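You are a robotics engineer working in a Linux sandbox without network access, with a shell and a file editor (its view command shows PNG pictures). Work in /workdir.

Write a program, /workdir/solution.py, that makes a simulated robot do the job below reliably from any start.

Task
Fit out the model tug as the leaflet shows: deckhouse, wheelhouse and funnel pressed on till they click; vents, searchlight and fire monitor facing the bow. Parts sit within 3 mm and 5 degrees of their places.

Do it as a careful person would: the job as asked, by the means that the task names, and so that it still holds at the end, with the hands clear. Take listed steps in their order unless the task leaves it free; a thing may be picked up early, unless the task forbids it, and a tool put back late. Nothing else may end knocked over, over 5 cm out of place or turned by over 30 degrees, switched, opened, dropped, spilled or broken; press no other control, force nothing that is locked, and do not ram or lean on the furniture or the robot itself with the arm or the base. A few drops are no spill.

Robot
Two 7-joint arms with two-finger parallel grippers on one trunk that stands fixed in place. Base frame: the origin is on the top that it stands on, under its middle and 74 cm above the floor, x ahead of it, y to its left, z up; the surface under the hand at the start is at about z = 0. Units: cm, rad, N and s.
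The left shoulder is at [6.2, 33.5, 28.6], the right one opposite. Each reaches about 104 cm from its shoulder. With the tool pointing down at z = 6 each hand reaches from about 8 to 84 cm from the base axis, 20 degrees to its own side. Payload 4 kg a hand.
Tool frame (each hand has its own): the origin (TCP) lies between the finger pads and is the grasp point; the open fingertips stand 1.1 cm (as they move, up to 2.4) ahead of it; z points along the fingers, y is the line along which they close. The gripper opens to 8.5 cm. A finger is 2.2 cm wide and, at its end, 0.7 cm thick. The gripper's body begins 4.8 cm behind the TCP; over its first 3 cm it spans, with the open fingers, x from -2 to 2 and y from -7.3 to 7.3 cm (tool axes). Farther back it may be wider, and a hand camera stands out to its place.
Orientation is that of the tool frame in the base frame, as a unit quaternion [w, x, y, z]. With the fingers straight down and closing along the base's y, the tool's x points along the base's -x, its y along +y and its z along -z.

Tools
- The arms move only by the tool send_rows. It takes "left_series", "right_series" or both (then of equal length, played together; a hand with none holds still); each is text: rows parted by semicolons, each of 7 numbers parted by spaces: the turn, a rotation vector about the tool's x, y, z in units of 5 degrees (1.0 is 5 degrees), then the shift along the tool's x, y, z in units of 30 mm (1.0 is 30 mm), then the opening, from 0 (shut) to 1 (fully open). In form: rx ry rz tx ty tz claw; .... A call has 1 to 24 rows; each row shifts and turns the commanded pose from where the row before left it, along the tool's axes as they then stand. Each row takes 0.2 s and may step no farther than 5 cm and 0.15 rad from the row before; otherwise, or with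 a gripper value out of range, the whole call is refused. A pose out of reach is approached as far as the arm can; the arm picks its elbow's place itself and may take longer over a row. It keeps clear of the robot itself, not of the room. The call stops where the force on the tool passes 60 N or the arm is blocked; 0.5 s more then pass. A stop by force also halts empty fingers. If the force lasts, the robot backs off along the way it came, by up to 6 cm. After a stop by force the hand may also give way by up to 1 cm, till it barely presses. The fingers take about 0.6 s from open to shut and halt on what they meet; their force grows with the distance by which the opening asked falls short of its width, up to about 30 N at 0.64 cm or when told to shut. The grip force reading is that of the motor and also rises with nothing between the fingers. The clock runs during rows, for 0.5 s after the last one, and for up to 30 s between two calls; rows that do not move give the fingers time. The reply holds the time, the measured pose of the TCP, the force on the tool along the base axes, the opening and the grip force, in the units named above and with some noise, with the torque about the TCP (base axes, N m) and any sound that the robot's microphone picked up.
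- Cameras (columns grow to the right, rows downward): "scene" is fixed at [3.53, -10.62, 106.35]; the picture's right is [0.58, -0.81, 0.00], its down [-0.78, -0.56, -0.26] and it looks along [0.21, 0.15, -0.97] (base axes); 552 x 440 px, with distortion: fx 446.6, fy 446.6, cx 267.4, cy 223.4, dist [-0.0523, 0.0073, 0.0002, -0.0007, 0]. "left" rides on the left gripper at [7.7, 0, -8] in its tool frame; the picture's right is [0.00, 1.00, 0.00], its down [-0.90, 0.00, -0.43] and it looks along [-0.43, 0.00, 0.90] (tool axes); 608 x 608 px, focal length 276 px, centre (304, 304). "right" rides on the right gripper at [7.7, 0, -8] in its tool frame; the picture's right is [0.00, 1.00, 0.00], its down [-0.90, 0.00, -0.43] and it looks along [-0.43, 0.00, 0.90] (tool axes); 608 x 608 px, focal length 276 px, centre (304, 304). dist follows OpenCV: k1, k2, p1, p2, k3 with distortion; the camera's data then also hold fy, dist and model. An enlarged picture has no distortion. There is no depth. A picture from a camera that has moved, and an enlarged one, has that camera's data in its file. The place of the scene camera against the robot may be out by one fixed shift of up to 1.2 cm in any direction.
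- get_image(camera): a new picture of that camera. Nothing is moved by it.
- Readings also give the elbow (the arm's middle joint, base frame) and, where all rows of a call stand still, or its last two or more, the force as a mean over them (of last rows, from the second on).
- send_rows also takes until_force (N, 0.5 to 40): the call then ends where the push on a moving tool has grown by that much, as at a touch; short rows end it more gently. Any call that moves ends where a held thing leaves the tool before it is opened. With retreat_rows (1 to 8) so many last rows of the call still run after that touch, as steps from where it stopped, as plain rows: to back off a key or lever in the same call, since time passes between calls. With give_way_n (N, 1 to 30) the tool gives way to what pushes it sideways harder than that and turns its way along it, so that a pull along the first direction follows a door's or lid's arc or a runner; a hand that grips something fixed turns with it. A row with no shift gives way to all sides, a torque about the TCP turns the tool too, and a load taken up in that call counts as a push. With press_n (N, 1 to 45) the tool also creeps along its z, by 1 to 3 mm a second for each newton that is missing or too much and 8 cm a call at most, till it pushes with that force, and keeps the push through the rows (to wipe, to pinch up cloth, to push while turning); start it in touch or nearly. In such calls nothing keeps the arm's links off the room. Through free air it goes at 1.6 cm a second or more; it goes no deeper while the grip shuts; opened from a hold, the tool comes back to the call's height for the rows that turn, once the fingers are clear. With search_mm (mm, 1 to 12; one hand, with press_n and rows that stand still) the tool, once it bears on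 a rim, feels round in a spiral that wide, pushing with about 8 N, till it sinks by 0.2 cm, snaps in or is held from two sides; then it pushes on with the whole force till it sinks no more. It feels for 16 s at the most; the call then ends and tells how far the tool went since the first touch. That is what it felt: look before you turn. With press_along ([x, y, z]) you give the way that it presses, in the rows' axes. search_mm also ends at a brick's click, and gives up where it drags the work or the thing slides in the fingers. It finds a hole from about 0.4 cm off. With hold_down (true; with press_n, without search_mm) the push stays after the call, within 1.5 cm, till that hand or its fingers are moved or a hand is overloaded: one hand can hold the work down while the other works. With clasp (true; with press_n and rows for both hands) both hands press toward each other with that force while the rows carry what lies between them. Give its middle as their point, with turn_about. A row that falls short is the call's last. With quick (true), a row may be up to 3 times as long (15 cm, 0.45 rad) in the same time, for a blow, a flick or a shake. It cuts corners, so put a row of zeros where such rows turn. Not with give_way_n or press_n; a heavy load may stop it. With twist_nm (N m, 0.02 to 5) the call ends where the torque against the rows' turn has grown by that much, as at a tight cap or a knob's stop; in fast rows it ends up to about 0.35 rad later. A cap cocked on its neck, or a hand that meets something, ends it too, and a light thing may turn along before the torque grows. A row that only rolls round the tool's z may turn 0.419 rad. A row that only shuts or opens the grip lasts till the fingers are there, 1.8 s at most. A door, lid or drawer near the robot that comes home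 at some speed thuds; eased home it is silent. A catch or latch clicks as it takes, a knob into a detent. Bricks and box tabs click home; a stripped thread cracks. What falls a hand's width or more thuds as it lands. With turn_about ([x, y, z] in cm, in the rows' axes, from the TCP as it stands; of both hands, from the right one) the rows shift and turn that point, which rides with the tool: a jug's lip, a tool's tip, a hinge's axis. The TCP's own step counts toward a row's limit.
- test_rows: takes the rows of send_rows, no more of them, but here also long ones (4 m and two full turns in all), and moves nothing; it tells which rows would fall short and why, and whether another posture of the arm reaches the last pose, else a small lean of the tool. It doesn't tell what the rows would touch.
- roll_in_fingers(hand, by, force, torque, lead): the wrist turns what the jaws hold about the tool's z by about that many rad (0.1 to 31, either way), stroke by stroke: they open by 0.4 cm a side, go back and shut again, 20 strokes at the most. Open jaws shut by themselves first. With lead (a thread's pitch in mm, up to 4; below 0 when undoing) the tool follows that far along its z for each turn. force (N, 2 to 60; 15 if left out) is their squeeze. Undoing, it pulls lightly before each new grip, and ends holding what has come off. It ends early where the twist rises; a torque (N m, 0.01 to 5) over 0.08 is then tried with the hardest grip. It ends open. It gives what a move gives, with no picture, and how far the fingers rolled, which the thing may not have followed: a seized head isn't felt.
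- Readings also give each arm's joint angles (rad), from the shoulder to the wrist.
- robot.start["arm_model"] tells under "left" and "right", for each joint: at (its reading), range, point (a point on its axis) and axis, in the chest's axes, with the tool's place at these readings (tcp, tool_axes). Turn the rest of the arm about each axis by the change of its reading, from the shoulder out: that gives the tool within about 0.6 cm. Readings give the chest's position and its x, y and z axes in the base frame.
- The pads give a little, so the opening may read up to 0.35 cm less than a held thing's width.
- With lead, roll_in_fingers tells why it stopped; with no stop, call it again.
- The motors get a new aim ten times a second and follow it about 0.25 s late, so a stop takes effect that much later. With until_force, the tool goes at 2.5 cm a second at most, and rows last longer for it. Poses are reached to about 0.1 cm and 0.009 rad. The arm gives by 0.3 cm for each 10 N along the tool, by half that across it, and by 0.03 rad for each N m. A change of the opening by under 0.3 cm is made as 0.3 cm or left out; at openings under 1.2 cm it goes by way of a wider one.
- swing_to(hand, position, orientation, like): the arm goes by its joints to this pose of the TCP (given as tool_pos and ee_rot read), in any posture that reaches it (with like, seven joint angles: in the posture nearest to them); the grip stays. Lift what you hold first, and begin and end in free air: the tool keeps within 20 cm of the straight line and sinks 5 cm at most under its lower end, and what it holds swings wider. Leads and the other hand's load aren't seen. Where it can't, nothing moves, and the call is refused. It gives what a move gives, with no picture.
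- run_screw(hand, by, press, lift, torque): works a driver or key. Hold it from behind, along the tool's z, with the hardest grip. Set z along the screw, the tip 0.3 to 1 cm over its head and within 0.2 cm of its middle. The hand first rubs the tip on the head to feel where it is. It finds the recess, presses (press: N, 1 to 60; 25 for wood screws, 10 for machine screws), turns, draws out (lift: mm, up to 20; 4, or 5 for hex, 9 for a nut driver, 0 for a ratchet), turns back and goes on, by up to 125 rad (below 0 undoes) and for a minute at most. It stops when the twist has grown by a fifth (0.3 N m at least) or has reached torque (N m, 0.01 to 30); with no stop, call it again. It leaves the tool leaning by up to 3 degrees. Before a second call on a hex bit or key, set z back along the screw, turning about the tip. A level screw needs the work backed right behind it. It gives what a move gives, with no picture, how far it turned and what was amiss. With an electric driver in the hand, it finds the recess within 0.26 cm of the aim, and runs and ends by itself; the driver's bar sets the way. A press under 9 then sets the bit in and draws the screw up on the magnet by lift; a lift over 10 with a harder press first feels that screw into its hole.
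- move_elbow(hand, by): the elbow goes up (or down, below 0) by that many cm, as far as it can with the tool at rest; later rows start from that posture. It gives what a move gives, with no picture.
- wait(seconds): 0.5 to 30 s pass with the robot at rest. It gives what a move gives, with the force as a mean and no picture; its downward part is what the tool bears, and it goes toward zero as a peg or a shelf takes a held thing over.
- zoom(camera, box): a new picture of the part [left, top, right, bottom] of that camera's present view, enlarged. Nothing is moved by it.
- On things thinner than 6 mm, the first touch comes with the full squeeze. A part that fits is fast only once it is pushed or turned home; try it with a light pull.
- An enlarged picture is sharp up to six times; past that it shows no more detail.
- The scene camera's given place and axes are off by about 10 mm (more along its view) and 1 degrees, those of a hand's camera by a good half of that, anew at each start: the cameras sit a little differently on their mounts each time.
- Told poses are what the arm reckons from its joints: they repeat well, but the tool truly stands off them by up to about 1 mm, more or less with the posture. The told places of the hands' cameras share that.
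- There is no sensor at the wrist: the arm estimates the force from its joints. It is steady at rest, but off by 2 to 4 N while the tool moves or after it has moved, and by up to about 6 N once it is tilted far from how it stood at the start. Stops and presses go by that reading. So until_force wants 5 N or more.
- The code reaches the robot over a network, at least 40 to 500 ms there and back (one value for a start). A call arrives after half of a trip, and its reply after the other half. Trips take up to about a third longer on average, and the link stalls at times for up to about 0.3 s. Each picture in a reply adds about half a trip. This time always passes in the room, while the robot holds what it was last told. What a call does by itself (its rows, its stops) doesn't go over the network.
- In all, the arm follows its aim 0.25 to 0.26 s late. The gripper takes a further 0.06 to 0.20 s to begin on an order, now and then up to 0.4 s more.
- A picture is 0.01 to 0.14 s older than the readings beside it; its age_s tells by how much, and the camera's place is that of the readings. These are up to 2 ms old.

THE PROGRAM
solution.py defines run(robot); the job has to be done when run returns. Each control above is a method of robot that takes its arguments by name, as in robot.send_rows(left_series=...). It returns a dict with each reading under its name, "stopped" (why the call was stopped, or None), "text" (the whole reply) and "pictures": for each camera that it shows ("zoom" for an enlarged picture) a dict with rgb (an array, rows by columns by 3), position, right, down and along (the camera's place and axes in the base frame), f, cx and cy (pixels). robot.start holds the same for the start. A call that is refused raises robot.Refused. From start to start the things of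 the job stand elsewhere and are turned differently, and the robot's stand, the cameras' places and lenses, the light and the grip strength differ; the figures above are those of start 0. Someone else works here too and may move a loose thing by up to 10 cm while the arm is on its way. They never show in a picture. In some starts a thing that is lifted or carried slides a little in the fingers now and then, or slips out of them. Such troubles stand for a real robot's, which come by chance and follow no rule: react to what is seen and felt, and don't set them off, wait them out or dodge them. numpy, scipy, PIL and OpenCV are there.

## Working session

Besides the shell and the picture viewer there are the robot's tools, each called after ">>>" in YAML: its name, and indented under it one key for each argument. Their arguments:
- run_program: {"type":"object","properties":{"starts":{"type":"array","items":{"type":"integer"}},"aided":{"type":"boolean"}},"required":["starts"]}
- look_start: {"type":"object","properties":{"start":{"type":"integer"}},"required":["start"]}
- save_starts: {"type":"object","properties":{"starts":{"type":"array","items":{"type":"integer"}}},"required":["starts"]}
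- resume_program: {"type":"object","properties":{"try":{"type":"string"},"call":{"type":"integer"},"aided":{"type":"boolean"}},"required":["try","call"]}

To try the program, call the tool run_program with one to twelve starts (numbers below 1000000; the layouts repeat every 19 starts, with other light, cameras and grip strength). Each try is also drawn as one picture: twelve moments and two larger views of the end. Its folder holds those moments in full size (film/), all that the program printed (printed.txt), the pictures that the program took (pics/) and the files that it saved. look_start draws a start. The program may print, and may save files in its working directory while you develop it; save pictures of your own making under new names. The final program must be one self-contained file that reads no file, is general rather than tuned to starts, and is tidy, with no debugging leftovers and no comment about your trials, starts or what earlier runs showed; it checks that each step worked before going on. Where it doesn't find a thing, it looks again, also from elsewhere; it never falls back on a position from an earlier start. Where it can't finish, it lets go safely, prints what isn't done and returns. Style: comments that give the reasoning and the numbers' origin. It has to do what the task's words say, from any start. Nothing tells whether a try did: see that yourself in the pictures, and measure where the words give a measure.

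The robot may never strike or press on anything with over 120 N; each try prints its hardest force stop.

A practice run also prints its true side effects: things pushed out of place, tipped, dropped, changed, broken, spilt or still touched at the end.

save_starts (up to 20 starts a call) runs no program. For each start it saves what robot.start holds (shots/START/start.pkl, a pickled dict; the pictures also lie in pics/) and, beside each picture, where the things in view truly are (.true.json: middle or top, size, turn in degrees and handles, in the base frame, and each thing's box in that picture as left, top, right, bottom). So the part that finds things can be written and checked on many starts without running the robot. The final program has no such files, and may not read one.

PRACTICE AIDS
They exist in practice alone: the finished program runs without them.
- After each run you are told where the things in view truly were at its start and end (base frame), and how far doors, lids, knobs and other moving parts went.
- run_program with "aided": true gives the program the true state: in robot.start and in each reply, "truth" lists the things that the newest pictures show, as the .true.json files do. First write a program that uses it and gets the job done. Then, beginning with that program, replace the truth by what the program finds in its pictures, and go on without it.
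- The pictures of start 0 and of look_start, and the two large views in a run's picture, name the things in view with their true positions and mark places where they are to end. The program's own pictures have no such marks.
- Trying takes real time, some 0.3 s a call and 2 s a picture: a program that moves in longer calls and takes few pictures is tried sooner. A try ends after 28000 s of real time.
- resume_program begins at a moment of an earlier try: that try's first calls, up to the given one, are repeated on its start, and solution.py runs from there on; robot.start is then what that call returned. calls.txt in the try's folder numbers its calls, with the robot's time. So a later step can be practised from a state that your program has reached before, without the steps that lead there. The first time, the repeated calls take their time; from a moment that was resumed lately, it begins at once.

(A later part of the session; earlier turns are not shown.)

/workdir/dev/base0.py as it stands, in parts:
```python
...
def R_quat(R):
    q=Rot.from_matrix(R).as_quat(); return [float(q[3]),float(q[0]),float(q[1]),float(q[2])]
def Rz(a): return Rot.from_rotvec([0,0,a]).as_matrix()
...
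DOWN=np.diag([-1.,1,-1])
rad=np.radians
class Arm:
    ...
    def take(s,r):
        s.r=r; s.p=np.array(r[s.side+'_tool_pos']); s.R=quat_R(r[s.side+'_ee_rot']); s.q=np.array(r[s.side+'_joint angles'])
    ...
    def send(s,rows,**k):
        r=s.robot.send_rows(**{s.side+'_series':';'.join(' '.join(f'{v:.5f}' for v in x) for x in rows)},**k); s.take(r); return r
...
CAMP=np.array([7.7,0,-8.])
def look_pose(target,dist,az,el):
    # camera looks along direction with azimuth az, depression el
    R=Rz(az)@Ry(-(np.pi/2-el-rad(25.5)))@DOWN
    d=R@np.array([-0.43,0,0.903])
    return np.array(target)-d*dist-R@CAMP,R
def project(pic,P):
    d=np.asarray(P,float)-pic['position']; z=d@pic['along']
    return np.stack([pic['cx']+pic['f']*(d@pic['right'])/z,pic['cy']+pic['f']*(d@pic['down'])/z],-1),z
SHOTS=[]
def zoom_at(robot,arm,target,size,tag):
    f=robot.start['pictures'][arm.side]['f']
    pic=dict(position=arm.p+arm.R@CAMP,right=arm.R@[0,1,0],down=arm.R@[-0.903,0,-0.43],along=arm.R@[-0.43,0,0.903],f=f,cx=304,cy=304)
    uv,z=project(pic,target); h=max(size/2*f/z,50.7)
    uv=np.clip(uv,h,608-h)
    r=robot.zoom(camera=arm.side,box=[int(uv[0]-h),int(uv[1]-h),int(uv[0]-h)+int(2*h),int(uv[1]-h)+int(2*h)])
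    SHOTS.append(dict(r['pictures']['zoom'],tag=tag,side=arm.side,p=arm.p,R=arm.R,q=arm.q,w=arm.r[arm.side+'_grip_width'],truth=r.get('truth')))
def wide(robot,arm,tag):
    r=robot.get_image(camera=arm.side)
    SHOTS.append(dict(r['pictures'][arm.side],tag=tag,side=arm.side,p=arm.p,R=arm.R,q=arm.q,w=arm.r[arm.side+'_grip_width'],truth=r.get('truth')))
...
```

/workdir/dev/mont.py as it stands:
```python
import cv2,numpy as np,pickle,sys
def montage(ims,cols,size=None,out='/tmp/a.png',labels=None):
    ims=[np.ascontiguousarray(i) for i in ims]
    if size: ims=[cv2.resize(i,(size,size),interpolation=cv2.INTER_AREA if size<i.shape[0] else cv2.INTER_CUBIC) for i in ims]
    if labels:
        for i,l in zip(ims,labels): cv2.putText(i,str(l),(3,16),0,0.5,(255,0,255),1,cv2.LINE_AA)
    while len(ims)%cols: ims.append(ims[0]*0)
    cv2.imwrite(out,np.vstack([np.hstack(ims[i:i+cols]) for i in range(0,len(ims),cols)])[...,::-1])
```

View /tmp/b.png

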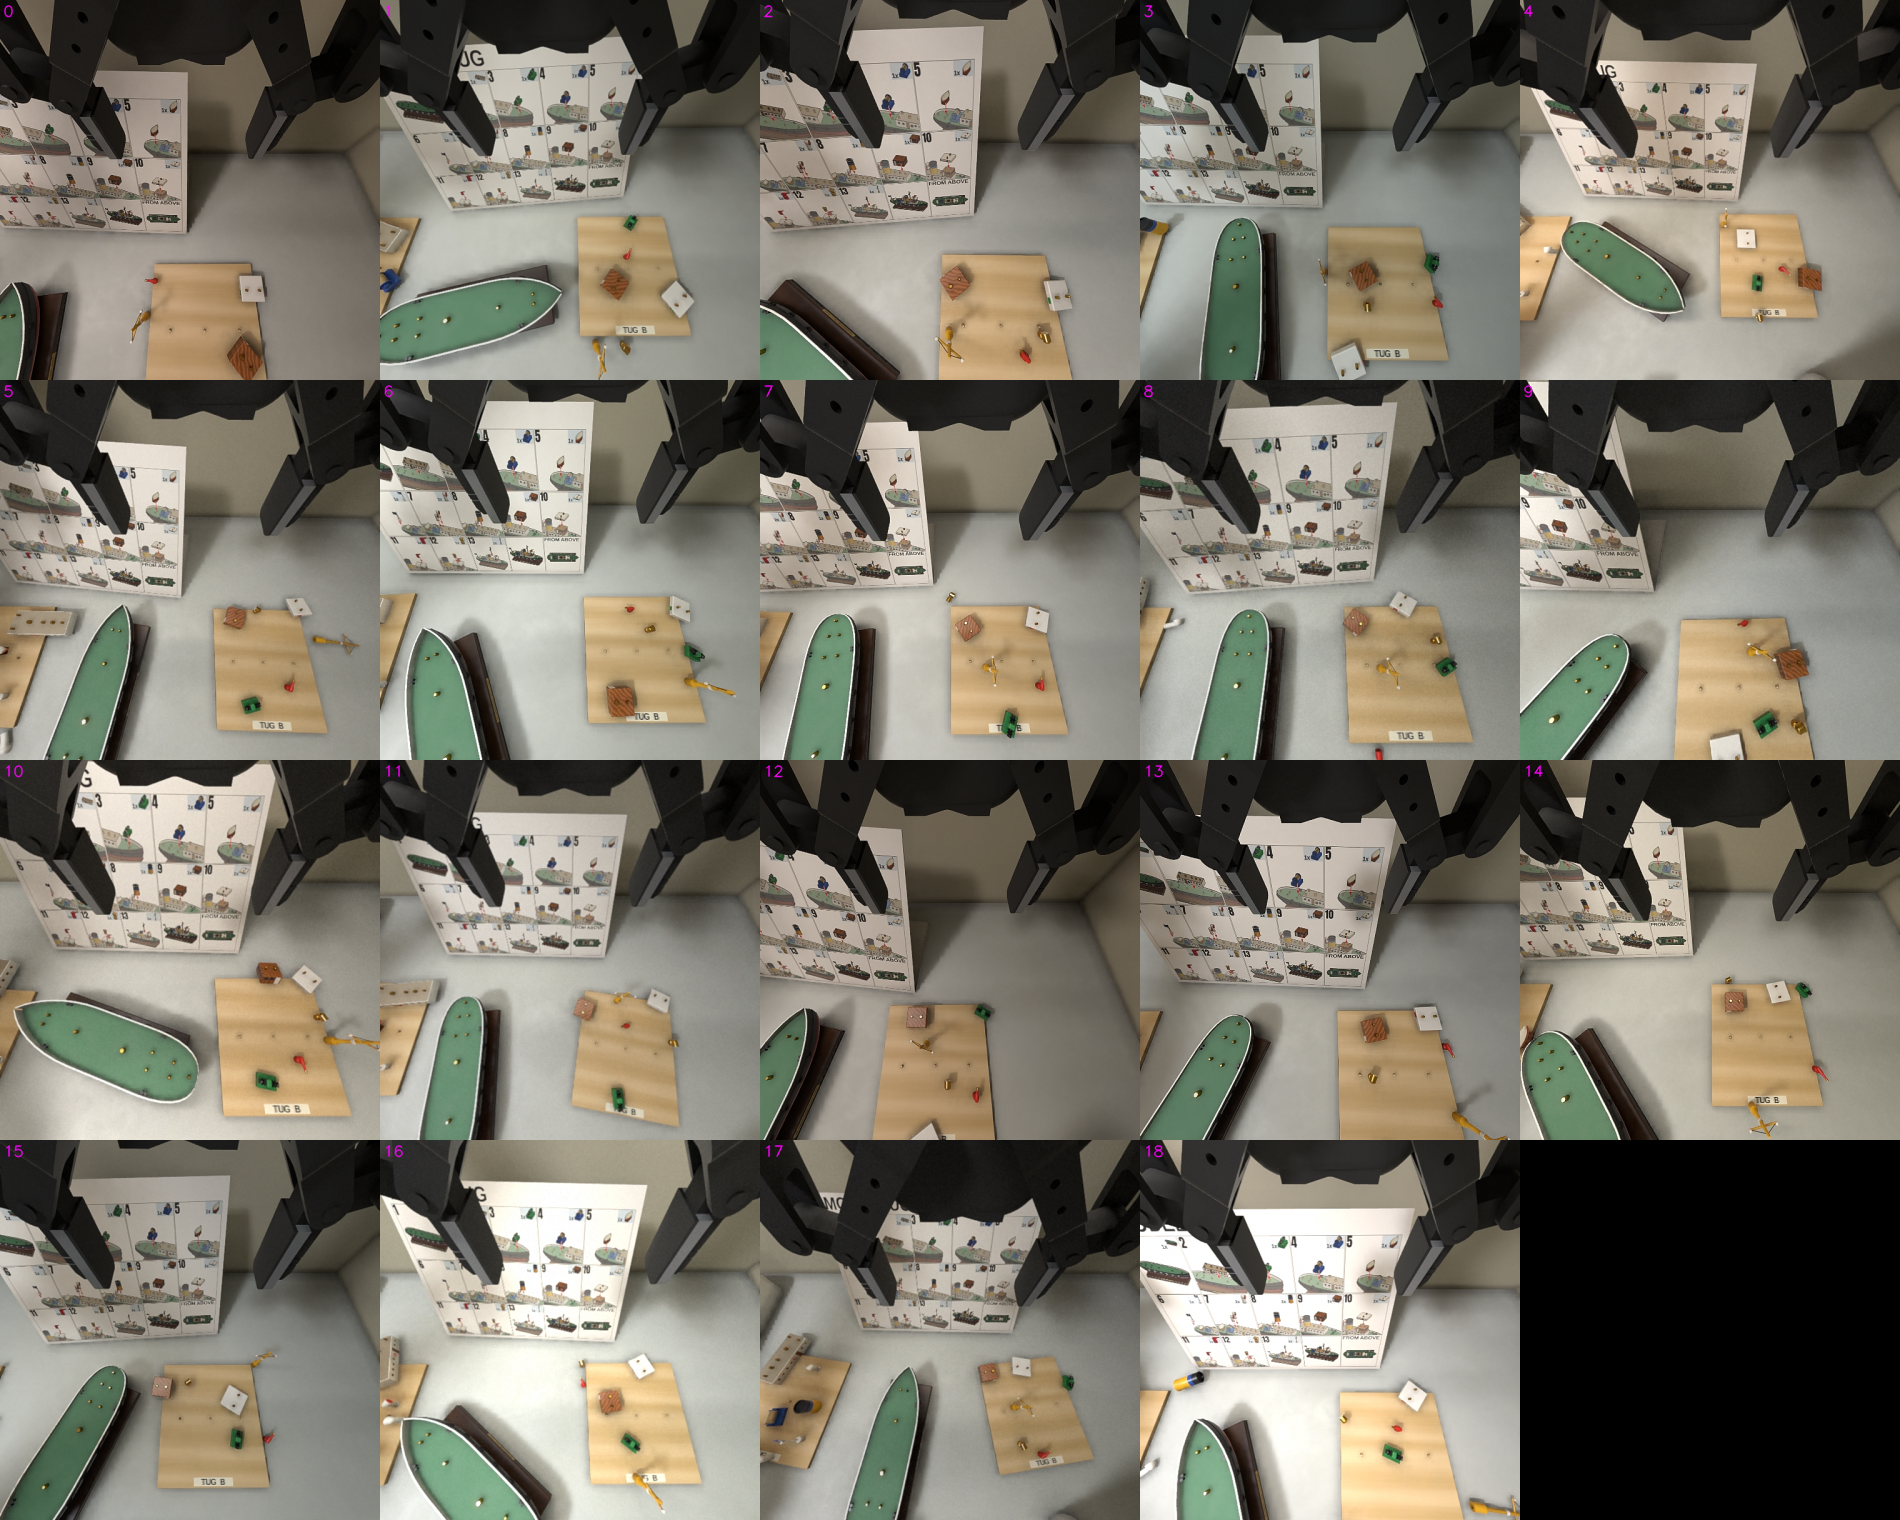

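```bash
cd /workdir; python3 -c "
import sys;sys.path.insert(0,'dev')
from base0 import *
np.set_printoptions(suppress=True,linewidth=200)
S=pickle.load(open('runs/003_start7/shots.pkl','rb'))
st=pickle.load(open('shots/7/start.pkl','rb'))
def fk(m,q):
    T=np.eye(4)
    for a,p,d in zip(m['axis'],m['point'],q-np.array(m['at'])):
        M=np.eye(4); M[:3,:3]=Rot.from_rotvec(np.array(a)/np.linalg.norm(a)*d).as_matrix(); M[:3,3]=p-M[:3,:3]@p; T=T@M
    return T[:3,:3]@m['tcp']+T[:3,3]+st['chest position'],T[:3,:3]@np.array(m['tool_axes']).T
for i,s in enumerate(S):
    if 'wide' in s['tag'] or i in (1,2,3,4,7):
        C=np.array([s['right'],s['down'],s['along']]).T
        C0=np.array([[0,1,0],[-0.9026,0,-0.4305],[-0.4305,0,0.9026]]).T
        p,R=fk(st['arm_model'][s['side']],s['q'])
        print(i,s['tag'],(s['R'].T@(s['position']-s['p'])).round(2),'world',(s['position']-s['p']-s['R']@CAMP).round(2),np.degrees(Rot.from_matrix(s['R'].T@C@C0.T).as_rotvec()).round(2),'fk',(p-s['p']).round(2),np.degrees(Rot.from_matrix(s['R'].T@R).as_rotvec()).round(2))
"
```

```text
0 wide 0 45 [ 7.65  0.1  -7.98] world [ 0.06  0.1  -0.01] [ 0.02  0.03 -0.03] fk [-0.01  0.04 -0.01] [-0.02 -0.    0.06]
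1 cowl vent 0 45 [ 7.65  0.1  -7.98] world [ 0.06  0.1  -0.01] [ 0.01  0.03 -0.04] fk [-0.01  0.04 -0.01] [-0.02 -0.    0.06]
2 cowl vent 0 45 [ 7.65  0.1  -7.98] world [ 0.06  0.1  -0.01] [ 0.01  0.03 -0.04] fk [-0.01  0.04 -0.01] [-0.02 -0.    0.06]
3 blue towing winch 0 45 [ 7.65  0.1  -7.98] world [ 0.06  0.1  -0.01] [ 0.01  0.03 -0.04] fk [-0.01  0.04 -0.01] [-0.02 -0.    0.06]
4 orange lifeboat 0 45 [ 7.65  0.1  -7.98] world [ 0.06  0.1  -0.01] [ 0.01  0.03 -0.04] fk [-0.01  0.04 -0.01] [-0.02 -0.    0.06]
7 yellow funnel 0 45 [ 7.65  0.1  -7.98] world [ 0.06  0.1  -0.01] [ 0.01  0.04 -0.04] fk [-0.01  0.04 -0.01] [-0.02 -0.    0.06]
8 wide 90 40 [ 7.6  -0.02 -7.99] world [0.02 0.1  0.03] [-0.03  0.1   0.01] fk [-0.03  0.02  0.01] [-0.04  0.07  0.  ]
16 wide 180 45 [ 7.73 -0.08 -8.02] world [0.04 0.08 0.01] [-0.06  0.02 -0.  ] fk [0.03 0.1  0.06] [ 0.04  0.08 -0.02]
24 wide -90 50 [ 7.79  0.01 -8.04] world [0.01 0.1  0.02] [-0.03  0.08 -0.08] fk [-0.    0.    0.01] [-0.06  0.1  -0.01]
32 wide 180 88 [ 7.73 -0.11 -8.  ] world [0.03 0.11 0.01] [-0.03  0.05 -0.11] fk [-0.06  0.05 -0.01] [ 0.02 -0.   -0.05]
40 widehull 0 50 [ 7.63  0.08 -8.  ] world [0.07 0.08 0.02] [ 0.03 -0.01 -0.12] fk [-0.    0.    0.04] [ 0.02  0.   -0.16]
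44 widehull -90 35 [ 7.77  0.05 -8.04] world [0.05 0.08 0.01] [ 0.08 -0.08 -0.02] fk [0.01 0.02 0.02] [ 0.09 -0.06  0.  ]
48 widehull 180 60 [ 7.72 -0.07 -7.98] world [ 0.02  0.07 -0.02] [ 0.03  0.04 -0.  ] fk [-0.01  0.04 -0.01] [ 0.11 -0.04 -0.06]
52 widehull 90 60 [ 7.59 -0.06 -7.98] world [ 0.06  0.11 -0.01] [ 0.01  0.09 -0.02] fk [-0.03  0.04 -0.02] [-0.06 -0.02 -0.02]
56 widehull 180 88 [ 7.75 -0.09 -7.98] world [0.06 0.09 0.  ] [ 0.03 -0.04 -0.03] fk [-0.01  0.02  0.01] [ 0.03 -0.09  0.01]
60 wide 0 45 [ 7.76 -0.03 -8.04] world [-0.08 -0.03  0.02] [ 0.09 -0.01 -0.06] fk [-0.01  0.04  0.02] [ 0.05 -0.06  0.1 ]
67 wide -90 40 [ 7.65 -0.05 -8.  ] world [-0.05 -0.05  0.02] [-0.01 -0.1  -0.  ] fk [0.01 0.   0.03] [ 0.   -0.07  0.  ]
74 wide 180 45 [ 7.61  0.04 -7.98] world [-0.09 -0.04  0.01] [-0.08  0.06  0.02] fk [ 0.04 -0.06 -0.01] [-0.05  0.08  0.16]
81 wide 90 50 [ 7.73  0.02 -8.02] world [-0.02 -0.03  0.01] [-0.02  0.1   0.04] fk [-0.03 -0.02 -0.02] [-0.08  0.06  0.11]
88 wide 180 88 [ 7.64  0.06 -8.03] world [-0.06 -0.06  0.01] [-0.12 -0.03 -0.08] fk [-0.03 -0.02  0.  ] [-0.1  -0.06 -0.02]
95 widehull 0 50 [ 7.76 -0.07 -8.03] world [-0.06 -0.07  0.02] [ 0.03 -0.06 -0.04] fk [-0.   -0.08 -0.01] [ 0.1  -0.04  0.04]
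99 widehull 90 35 [ 7.72  0.05 -8.03] world [-0.05 -0.04  0.02] [-0.04  0.13 -0.07] fk [-0.05 -0.03 -0.03] [-0.11  0.12 -0.04]
103 widehull 180 60 [ 7.65  0.03 -8.01] world [-0.05 -0.03  0.02] [-0.11 -0.05 -0.04] fk [ 0.04 -0.03  0.  ] [-0.09 -0.08  0.13]
107 widehull 180 88 [ 7.67  0.02 -8.02] world [-0.03 -0.02  0.01] [ 0.01 -0.06 -0.08] fk [0.   0.07 0.05] [ 0.09 -0.07  0.  ]
```

```bash
cd /workdir; cat > /tmp/rect.py <<'E'
import sys;sys.path.insert(0,'dev')
from mont import *
from base0 import *
ims=[]
sc=3
X,Y=np.meshgrid(np.arange(90,-20,-1/sc),np.arange(80,-80,-1/sc),indexing='ij')
P=np.stack([X,Y,0*X],-1)
for s in range(19):
    d=pickle.load(open(f'shots/{s}/start.pkl','rb'))
    p=d['pictures']['scene']
    q=P-p['position']; z=q@p['along']; x=q@p['right']/z; y=q@p['down']/z; r2=x*x+y*y; k=p['dist']; g=1+k[0]*r2+k[1]*r2*r2
    im=cv2.remap(p['rgb'],(p['cx']+p['f']*x*g).astype('f4'),(p['cy']+p['f']*y*g).astype('f4'),1)
    for h in ('right','left'):
        p=d['pictures'][h]; uv,z=project(p,P); uv[z<1]=-10
        i2=cv2.remap(p['rgb'],uv.astype('f4'),None,1); m=(im.sum(2)==0)|((h=='right')&(Y<-50)&(i2.min(2)>60)); im[m]=i2[m]
    for y in (-70,-60,-50,0,40,50): cv2.line(im,((80-y)*sc,0),((80-y)*sc,400),(255,0,0),1)
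    for x in (0,70,80): cv2.line(im,(0,(90-x)*sc),(600,(90-x)*sc),(255,0,0),1)
    ims.append(im)
montage(ims,4,None,'/tmp/a.png',list(range(19)))
E
python3 /tmp/rect.py
```

```text
(no output)
```

View /tmp/a.png

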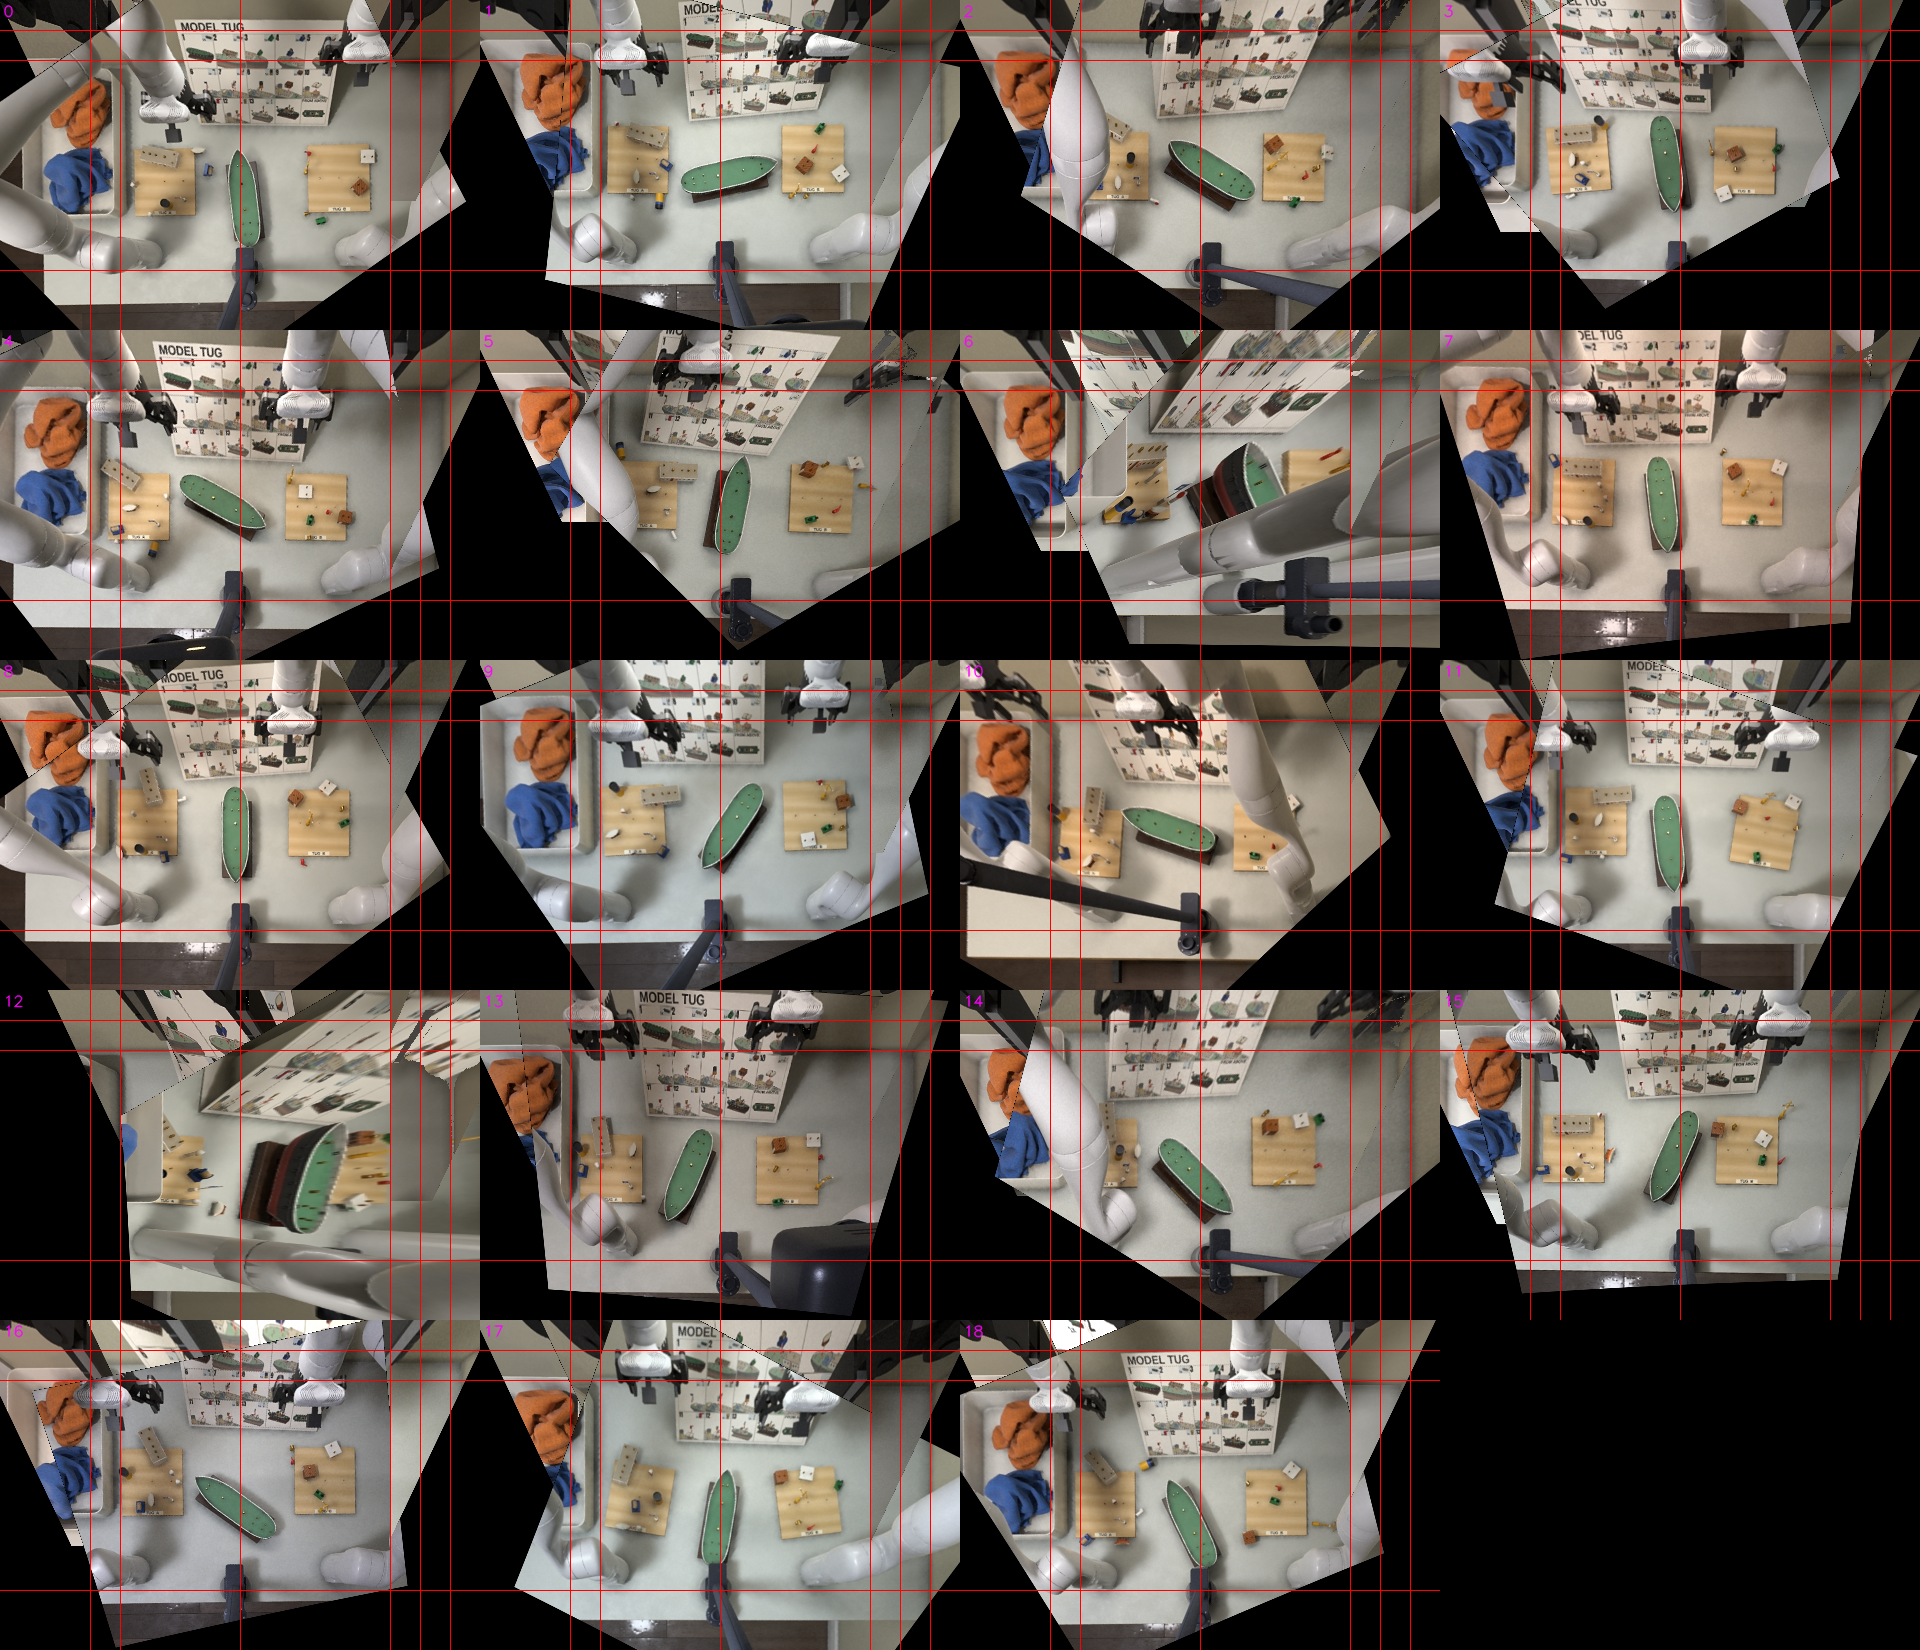

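>>> save_starts:
  starts: [19,20,38,1000]

```text
shots/19: start.pkl, pics/000_scene.true.json, pics/000_right.true.json, pics/000_left.true.json
shots/20: start.pkl, pics/000_scene.true.json, pics/000_right.true.json, pics/000_left.true.json
shots/38: start.pkl, pics/000_scene.true.json, pics/000_right.true.json, pics/000_left.true.json
shots/1000: start.pkl, pics/000_scene.true.json, pics/000_right.true.json, pics/000_left.true.json
```

```bash
cd /workdir; python3 -c "
import json
for s in (0,19,38,1,20,12,1000):
    print(s,[(t['name'][-6:],t['centre'][:2],t['yaw'],t['tilt']) for t in json.load(open(f'shots/{s}/pics/000_scene.true.json'))['things']][:5], json.load(open(f'shots/{s}/pics/000_scene.json'))['position'], json.load(open(f'shots/{s}/pics/000_left.json'))['position'])
"
cat >> dev/base0.py <<'E'
class Kin:
    def __init__(s,start,side):
        m=start['arm_model'][side]; C=np.array(start['chest axes']).T; o=np.array(start['chest position'])
        s.at=np.array(m['at']); s.ax=np.array(m['axis'])@C.T; s.ax/=np.linalg.norm(s.ax,axis=1)[:,None]; s.pt=np.array(m['point'])@C.T+o
        s.p=C@m['tcp']+o; s.R=C@np.array(m['tool_axes']).T; s.rng=np.array(m['range']); s.sg=1 if side=='left' else -1
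    def fk(s,q):
        Ms=Rot.from_rotvec(s.ax*(q-s.at)[:,None]).as_matrix(); R=np.eye(3); t=np.zeros(3); ax=[];pt=[]
        for M,a,p in zip(Ms,s.ax,s.pt):
            ax.append(R@a); pt.append(R@p+t); t=t+R@(p-M@p); R=R@M
        return R@s.p+t,R@s.R,np.array(ax),np.array(pt)
    def ik(s,p,R):
        w=p-31*R[:,2]-s.pt[1]; q=np.array([-s.sg*np.arctan2(w[1],w[0]),0.2,0,1.7,0,1.2,0.])
        _,R0,ax,_=s.fk(q); q[6]=np.arctan2(np.cross(R0[:,1],R[:,1])@ax[6],R0[:,1]@R[:,1])
        idx=[0,1,3,4,5,6]
        for it in range(60):
            p0,R0,ax,pt=s.fk(q); e=np.r_[(p-p0)/30,Rot.from_matrix(R@R0.T).as_rotvec()]
            if np.abs(e).max()<1e-4: break
            J=np.vstack([np.cross(ax,p0-pt).T/30,ax.T])[:,idx]; d=np.linalg.solve(J.T@J+1e-4*np.eye(6),J.T@e); q[idx]+=d*min(1,0.4/np.abs(d).max())
        else: return None
        q=(q+np.pi)%(2*np.pi)-np.pi
        return q if (q>s.rng[:,0]+.03).all() and (q<s.rng[:,1]-.03).all() else None
def swing2(arm,p,R):
    p=np.array(p,float); q=Kin(arm.robot.start,arm.side).ik(p,R)
    if q is None: print('no ik',p); return False
    t0=arm.r['time_s']; w=time.time()
    try:
        arm.take(arm.robot.swing_to(hand=arm.side,position=[float(v) for v in p],orientation=R_quat(R),like=[float(v) for v in q]))
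        print('swing',arm.side,np.round(p,1),(arm.p-p).round(2),q.round(2),(arm.q-q).round(2),arm.r['stopped'],round(arm.r['time_s']-t0,1),round(time.time()-w,1)); return True
    except arm.robot.Refused as e:
        print('refused',p,q.round(2),e); return False
E
cat dev/base0.py > solution.py; cat >> solution.py <<'E'
def run(robot):
    np.set_printoptions(suppress=True,linewidth=200)
    print('begin',time.time())
    L=Arm(robot,'left'); Rr=Arm(robot,'right')
    swing2(Rr,[40,-33,30],Rz(rad(-90))@DOWN)
    R=Rz(rad(120))@DOWN
    swing2(L,[32,8,22],R)
    p0=L.p.copy()
    def show(tag,r): print(tag,(L.p-p0).round(2),np.degrees(Rot.from_matrix(L.R@R.T).as_rotvec()).round(2),r['left_ft_force'],r['left_grip_width'],r['left_grasp_force'],r['time_s'],r['stopped'])
    def rel(d,n=1,still=0,**k):
        w=time.time()
        r=L.send([[0,0,0,*(R.T@np.array(d)/3/n),L.grip]]*n+[[0,0,0,0,0,0,L.grip]]*still,**k); show(f'{d} {n} {still} {k} {time.time()-w:.1f}s',r)
    rel([0,0,0]); rel([0,0,0],1,5)
    for d in ([.05,0,0],[.05,0,0],[.02,0,0],[-.12,0,0],[0,.05,0],[0,.05,0],[0,-.1,0],[0,0,.05],[0,0,-.05],[0,0,0]): rel(d)
    rel([0,0,-2],4); rel([0,0,0],1,3);rel([0,0,0],1,3); rel([0,0,2],4); rel([0,0,0],1,3)
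    rel([0,0,-2],16,until_force=8); rel([0,0,0],1,3); rel([0,0,2],16); rel([0,0,0],1,3)
    rel([4,0,0],2); rel([0,0,0],1,3); rel([-4,0,0],2); rel([0,0,0],1,3); show('wait',(L.take(robot.wait(seconds=2)),L.r)[1])
    print(L.r['text'])
    print(robot.test_rows(left_series='0 0 0 0 0 1 1; 0 0 30 0 0 0 1; 0 0 30 0 0 0 1; 0 0 0 -30 0 0 1'))
    print(robot.test_rows(left_series='0 0 0 0 0 1 1'))
    # right camera looks at left gripper
    p,Rl=look_pose([32,8,23],25,rad(90),rad(15))
    swing2(Rr,p,Rl); Rr.take(robot.wait(seconds=1))
    for yaw in (90,180,-90):
        swing2(L,[32,8,20],Rz(rad(yaw))@DOWN)
        for g in ((1,.6,.3,.15,0) if yaw==-90 else (0.15,)):
            L.grip=g; L.send([[0]*6+[g]]*3); print(g,L.r['left_grip_width'],L.r['left_grasp_force'],L.r['time_s'])
            zoom_at(robot,Rr,[32,8,24],16,f'grip {yaw} {g}'); SHOTS[-1]['other']=(L.p,L.R,L.r['left_grip_width'])
        zoom_at(robot,Rr,[32,8,30],34,f'gripw {yaw} {g}'); SHOTS[-1]['other']=(L.p,L.R,L.r['left_grip_width'])
    swing2(L,[40,33,30],Rz(rad(90))@DOWN)
    for az in (135,170):
        p,Rl=look_pose([3,0,15],38,rad(az),rad(25))
        swing2(Rr,p,Rl); Rr.take(robot.wait(seconds=1)); wide(robot,Rr,'post')
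    for az,el in ((0,55),(90,55),(180,55),(-90,75),(150,85),(-30,85)):
        p,Rl=look_pose([28,0,5],30,rad(az),rad(el))
        if swing2(Rr,p,Rl): Rr.take(robot.wait(seconds=1)); zoom_at(robot,Rr,[26,0,5],34,'cal')
    pickle.dump(SHOTS,open('shots.pkl','wb'))
    print('end',time.time())
E
```

```text
0 [('plinth', [22.8, 0.5], 6.0, 0), ('e roof', [36.4, -39.3], 180.0, 0), ('hlight', [18.3, -19.1], 98.0, 0), ('onitor', [37.8, -20.0], 83.0, 0), ('w mast', [31.9, -19.3], 76.0, 0)] [3.53, -10.62, 106.35] [28.61, 10.24, 40.88]
19 [('plinth', [22.8, 0.5], 6.0, 0), ('e roof', [36.4, -39.3], 180.0, 0), ('hlight', [18.3, -19.1], 98.0, 0), ('onitor', [37.8, -20.0], 83.0, 0), ('w mast', [31.9, -19.3], 76.0, 0)] [-25.98, 50.21, 74.21] [35.5, 15.46, 37.28]
38 [('plinth', [22.8, 0.5], 6.0, 0), ('e roof', [36.4, -39.3], 180.0, 0), ('hlight', [18.3, -19.1], 98.0, 0), ('onitor', [37.8, -20.0], 83.0, 0), ('w mast', [31.9, -19.3], 76.0, 0)] [0.02, 3.35, 105.84] [35.01, 17.23, 36.33]
1 [('plinth', [28.8, -1.7], -78.0, 0), ('e roof', [30.1, -38.0], -144.0, 0), ('hlight', [23.0, -27.1], -131.0, 0), ('onitor', [38.0, -29.7], -24.0, 0), ('w mast', [23.2, -22.2], 72.0, 0)] [-5.86, 6.43, 102.62] [33.35, 20.71, 39.62]
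20 [('plinth', [28.8, -1.7], -78.0, 0), ('e roof', [30.1, -38.0], -144.0, 0), ('hlight', [23.0, -27.1], -131.0, 0), ('onitor', [38.0, -29.7], -24.0, 0), ('w mast', [23.2, -22.2], 72.0, 0)] [4.06, -1.5, 106.1] [34.05, 19.46, 40.77]
12 [('plinth', [25.0, -3.6], -14.0, 0), ('e roof', [19.1, -28.9], -149.0, 0), ('hlight', [27.3, -32.3], -2.0, 0), ('onitor', [25.8, -37.2], -5.0, 0), ('w mast', [33.4, -28.3], 155.0, 0)] [15.97, 83.9, 39.1] [46.31, 6.67, 36.97]
1000 [('plinth', [25.0, -3.6], -14.0, 0), ('e roof', [19.1, -29.0], -149.0, 0), ('hlight', [27.2, -32.3], -2.0, 0), ('onitor', [25.8, -37.2], -5.0, 0), ('w mast', [33.4, -28.3], 155.0, 0)] [-1.08, -11.67, 106.09] [36.85, 11.75, 35.85]
```

>>> run_program:
  starts: [11,15]

```text
start 11: the program ran to its end; ended at 163 s after 77 calls; force stops 0; side effects: none; picture: runs/005_start11/film.png
truly, at the start (base frame, cm): tug hull on its plinth middle [26.5, 3.2, 3.8], turned -174.0 degrees; wheelhouse roof middle [41.4, -37.3, 1.8], turned -33.0 degrees; brass searchlight middle [32.6, -38.1, 2.1], turned -177.0 degrees; red fire monitor middle [35.9, -28.4, 2.2], turned 97.0 degrees; yellow mast middle [41.3, -27.4, 5.9], turned -12.0 degrees; cowl vent middle [23.0, 24.5, 1.6], turned 65.0 degrees; cowl vent middle [29.0, 33.2, 2.5], turned 173.0 degrees; green anchor windlass middle [23.4, -25.6, 1.9], turned 93.0 degrees; blue towing winch middle [22.3, 36.6, 1.8], turned 167.0 degrees; orange lifeboat middle [35.0, 25.8, 2.0], turned 67.0 degrees; flagstaff middle [28.6, 21.1, 3.6], turned -90.0 degrees; white deckhouse middle [42.9, 21.3, 2.5], turned -85.0 degrees; brown wheelhouse middle [39.3, -19.6, 2.4], turned -22.0 degrees; yellow funnel middle [35.0, 33.2, 3.2], turned -90.0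 degrees; deckhouse board middle [34.8, 27.0, 0.8], turned -90.0 degrees; tug leaflet middle [62.7, -5.0, 13.3], turned -91.0 degrees
truly, at the end (base frame, cm): tug hull on its plinth middle [26.5, 3.2, 3.8], turned -174.0 degrees; wheelhouse roof middle [41.4, -37.3, 1.8], turned -33.0 degrees; brass searchlight middle [32.6, -38.1, 2.1], turned -177.0 degrees; red fire monitor middle [35.9, -28.4, 2.2], turned 97.0 degrees; yellow mast middle [41.3, -27.4, 5.9], turned -12.0 degrees; cowl vent middle [23.0, 24.5, 1.6], turned 65.0 degrees; cowl vent middle [29.0, 33.2, 2.5], turned 173.0 degrees; green anchor windlass middle [23.4, -25.6, 1.9], turned 93.0 degrees; blue towing winch middle [22.3, 36.6, 1.8], turned 167.0 degrees; orange lifeboat middle [35.0, 25.8, 2.0], turned 67.0 degrees; flagstaff middle [28.6, 21.1, 3.6], turned -90.0 degrees; white deckhouse middle [42.9, 21.3, 2.5], turned -85.0 degrees; brown wheelhouse middle [39.3, -19.6, 2.4], turned -22.0 degrees; yellow funnel middle [35.0, 33.2, 3.2], turned -90.0 degrees; deckhouse board middle [34.8, 27.0, 0.8], turned -90.0 degrees; blue t-shirt middle [35.9, 55.1, 3.9], its own corners (two of the hem, then the upper outer ends) [[27.8, 55.6, 0.6], [35.4, 57.4, 0.5], [37.5, 45.3, 0.5], [29.8, 62.4, 0.7]], the middle of its top edge [45.1, 49.9, 0.6], 17% lying open
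 joint 6, 7 at its end (1 is at the shoulder); short by 0.2 cm and 1.047 rad; another posture of the arm reaches the last pose)', 'left hand would fall short': 'row 3, 4 (row 3: joint 6, 7 at its end (1 is at the shoulder); short by 0.2 cm and 1.047 rad; another posture of the arm reaches the last pose)', 'pictures': {}}
{'stopped': None, 'text': 'every row is in reach', 'every row is in reach': '', 'pictures': {}}
swing right [32.  -5.1 30.1] [ 0.   -0.02 -0.03] [ 0.16  0.06  0.    2.22 -1.07  1.03 -1.07] [-0.09  0.   -0.1   0.   -0.   -0.01 -0.  ] None 51.1 7.1
swing left [32.  8. 20.] [-0.03  0.   -0.01] [ 0.76  0.25  0.    1.94 -0.    0.95  0.81] [-0.02  0.   -0.03  0.    0.01  0.   -0.01] None 12.5 1.7
0.15 1.29 0.0 60.3
swing left [32.  8. 20.] [ 0.02 -0.01  0.04] [ 0.76  0.25  0.    1.94 -0.    0.95 -0.76] [-0.01  0.   -0.01 -0.    0.    0.   -0.  ] None 5.6 3.5
0.15 1.29 0.1 67.2
swing left [32.  8. 20.] [ 0.    0.02 -0.03] [ 0.76  0.25  0.    1.94 -0.    0.95 -2.33] [ 0.02  0.    0.03  0.   -0.01  0.    0.01] None 5.6 3.3
1 8.47 0.1 74.6
0.6 5.09 0.1 76.4
0.3 2.58 0.1 78.1
0.15 1.29 0.2 79.7
0 0.0 28.6 81.3
swing left [40. 33. 30.] [ 0.   -0.01  0.  ] [-0.    0.1   0.    1.78 -0.    1.26  1.57] [-0.04  0.   -0.05 -0.    0.    0.   -0.  ] None 12.3 9.7
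swing right [ 19.5 -16.5  29.8] [-0.03 -0.02 -0.06] [ 0.09  0.03  0.    2.11 -0.51  1.5  -0.7 ] [-0.07  0.   -0.07 -0.    0.   -0.   -0.  ] None 39.8 2.5
swing right [26.  -4.1 29.8] [-0.04  0.03  0.03] [ 0.57  0.45  0.    1.54 -0.45  1.68 -0.67] [-0.02  0.   -0.03 -0.    0.01 -0.   -0.01] None 2.4 2.1
swing right [19.7  0.  23. ] [-0.01 -0.03 -0.01] [1.31 0.18 0.   1.95 0.19 0.98 1.73] [-0.06  0.   -0.06 -0.    0.01  0.   -0.01] None 7.9 5.3
swing right [28.  -8.3 23. ] [-0.03 -0.01  0.  ] [ 0.72  0.07  0.    2.07 -0.16  0.89 -2.2 ] [ 0.08 -0.    0.08  0.   -0.   -0.    0.  ] None 12.2 9.4
swing right [36.3 -0.  23. ] [ 0.01 -0.06  0.04] [ 0.75  0.48  0.    1.49 -0.12  1.29 -0.71] [-0.01 -0.   -0.02 -0.    0.01  0.   -0.01] None 5.3 5.2
swing right [28.   1.6 24.7] [0.02 0.06 0.04] [ 0.92  0.2   0.    1.85 -0.14  0.95  0.72] [-0.03  0.   -0.04 -0.    0.01 -0.   -0.01] None 5.0 3.7
swing right [26.4  0.9 24.7] [-0.02 -0.02 -0.04] [ 1.29  0.32  0.    1.75  0.37  1.2  -1.98] [ 0.01  0.    0.01  0.   -0.01 -0.    0.01] None 8.8 5.9
swing right [29.6 -0.9 24.7] [-0.   -0.05 -0.02] [ 0.68  0.35  0.    1.7  -0.35  1.25  2.08] [-0.02  0.   -0.03 -0.    0.01 -0.   -0.01] None 12.6 9.8
end 1798070532.4185457

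start 15: the program ran to its end; ended at 183 s after 77 calls; force stops 0; side effects: none; picture: runs/005_start15/film.png
truly, at the start (base frame, cm): tug hull on its plinth middle [30.1, 4.2, 3.8], turned 157.0 degrees; wheelhouse roof middle [38.2, -25.1, 1.8], turned -122.0 degrees; brass searchlight middle [41.6, -15.4, 2.1], turned -55.0 degrees; red fire monitor middle [31.4, -31.2, 1.3], turned -44.0 degrees; yellow mast middle [45.9, -30.9, 5.0], turned 180.0 degrees; cowl vent middle [31.8, 34.1, 2.5], turned -123.0 degrees; cowl vent middle [44.6, 27.9, 2.5], turned -124.0 degrees; green anchor windlass middle [31.3, -24.8, 1.9], turned 77.0 degrees; blue towing winch middle [27.3, 46.2, 2.3], turned 7.0 degrees; orange lifeboat middle [32.8, 24.8, 0.9], turned 70.0 degrees; flagstaff middle [28.4, 30.7, 3.6], turned -89.0 degrees; white deckhouse middle [41.6, 36.7, 2.5], turned -89.0 degrees; brown wheelhouse middle [40.7, -10.1, 2.4], turned 84.0 degrees; yellow funnel middle [26.0, 36.3, 3.2], turned -122.0 degrees; tug leaflet middle [61.9, -1.3, 13.3], turned -86.0 degrees; wheelhouse board middle [34.8, -20.0, 0.8], turned -90.0 degrees
truly, at the end (base frame, cm): tug hull on its plinth middle [30.1, 4.2, 3.8], turned 157.0 degrees; wheelhouse roof middle [38.2, -25.1, 1.8], turned -122.0 degrees; brass searchlight middle [41.6, -15.4, 2.1], turned -55.0 degrees; red fire monitor middle [31.4, -31.2, 1.3], turned -44.0 degrees; yellow mast middle [45.9, -30.9, 5.0], turned 180.0 degrees; cowl vent middle [31.8, 34.1, 2.5], turned -123.0 degrees; cowl vent middle [44.6, 27.9, 2.5], turned -124.0 degrees; green anchor windlass middle [31.3, -24.8, 1.9], turned 77.0 degrees; blue towing winch middle [27.3, 46.2, 2.3], turned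 7.0 degrees; orange lifeboat middle [32.8, 24.8, 0.9], turned 70.0 degrees; flagstaff middle [28.4, 30.7, 3.6], turned -89.0 degrees; white deckhouse middle [41.6, 36.7, 2.5], turned -89.0 degrees; brown wheelhouse middle [40.7, -10.1, 2.4], turned 84.0 degrees; yellow funnel middle [26.0, 36.3, 3.2], turned -122.0 degrees; deckhouse board middle [34.6, 36.7, 0.8], turned -89.0 degrees; wheelhouse board middle [34.8, -20.0, 0.8], turned -90.0 degrees
 3: joint 6, 7 at its end (1 is at the shoulder); short by 0.2 cm and 1.047 rad; another posture of the arm reaches the last pose)', 'left hand would fall short': 'row 3, 4 (row 3: joint 6, 7 at its end (1 is at the shoulder); short by 0.2 cm and 1.047 rad; another posture of the arm reaches the last pose)', 'pictures': {}}
{'stopped': None, 'text': 'every row is in reach', 'every row is in reach': '', 'pictures': {}}
swing right [32.  -5.1 30.1] [ 0.03  0.05 -0.03] [ 0.16  0.06  0.    2.22 -1.07  1.03 -1.07] [-0.08  0.   -0.09 -0.01  0.01 -0.01 -0.01] None 59.0 6.7
swing left [32.  8. 20.] [ 0.   -0.03  0.  ] [ 0.76  0.25  0.    1.94 -0.    0.95  0.81] [-0.02  0.   -0.02 -0.    0.01  0.   -0.01] None 13.6 1.8
0.15 1.23 0.1 68.9
swing left [32.  8. 20.] [-0.01 -0.05  0.  ] [ 0.76  0.25  0.    1.94 -0.    0.95 -0.76] [ 0.01  0.    0.01 -0.   -0.    0.   -0.  ] None 6.5 3.5
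0.15 1.23 0.0 76.8
swing left [32.  8. 20.] [ 0.01 -0.03 -0.02] [ 0.76  0.25  0.    1.94 -0.    0.95 -2.33] [ 0.01  0.    0.02 -0.   -0.01  0.    0.01] None 6.5 3.7
1 8.51 0.0 85.3
0.6 5.12 0.0 87.4
0.3 2.52 0.1 89.7
0.15 1.23 0.0 91.8
0 0.0 26.5 94.2
swing left [40. 33. 30.] [0.   0.   0.02] [-0.    0.1   0.    1.78 -0.    1.26  1.57] [-0.05  0.   -0.05 -0.    0.   -0.   -0.01] None 13.1 8.7
swing right [ 19.5 -16.5  29.8] [ 0.05 -0.05 -0.01] [ 0.09  0.03  0.    2.11 -0.51  1.5  -0.7 ] [-0.06  0.   -0.05 -0.    0.    0.   -0.  ] None 45.7 2.3
swing right [26.  -4.1 29.8] [0.01 0.04 0.02] [ 0.57  0.45  0.    1.54 -0.45  1.68 -0.67] [-0.01  0.   -0.01 -0.    0.   -0.   -0.  ] None 3.0 1.9
swing right [19.7  0.  23. ] [ 0.02 -0.06 -0.01] [1.31 0.18 0.   1.95 0.19 0.98 1.73] [-0.06  0.   -0.07 -0.    0.02  0.01 -0.01] None 8.5 5.5
swing right [28.  -8.3 23. ] [ 0.03 -0.01 -0.01] [ 0.72  0.07  0.    2.07 -0.16  0.89 -2.2 ] [ 0.08 -0.    0.09  0.   -0.01  0.    0.01] None 12.8 9.6
swing right [36.3 -0.  23. ] [-0.02  0.    0.01] [ 0.75  0.48  0.    1.49 -0.12  1.29 -0.71] [-0.02  0.   -0.03 -0.    0.02 -0.   -0.02] None 5.8 3.6
swing right [28.   1.6 24.7] [-0.03  0.02 -0.02] [ 0.92  0.2   0.    1.85 -0.14  0.94  0.72] [-0.07  0.   -0.09 -0.    0.03 -0.   -0.03] None 5.6 3.6
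swing right [26.4  0.9 24.7] [-0.02 -0.01 -0.04] [ 1.29  0.32  0.    1.75  0.37  1.19 -1.98] [ 0.    0.    0.   -0.   -0.    0.    0.01] None 9.2 6.3
swing right [29.6 -0.9 24.7] [-0.01 -0.02 -0.03] [ 0.68  0.35  0.    1.7  -0.35  1.25  2.08] [-0.01  0.   -0.02 -0.    0.01 -0.   -0.01] None 13.2 9.9
end 1798070542.6315897
```

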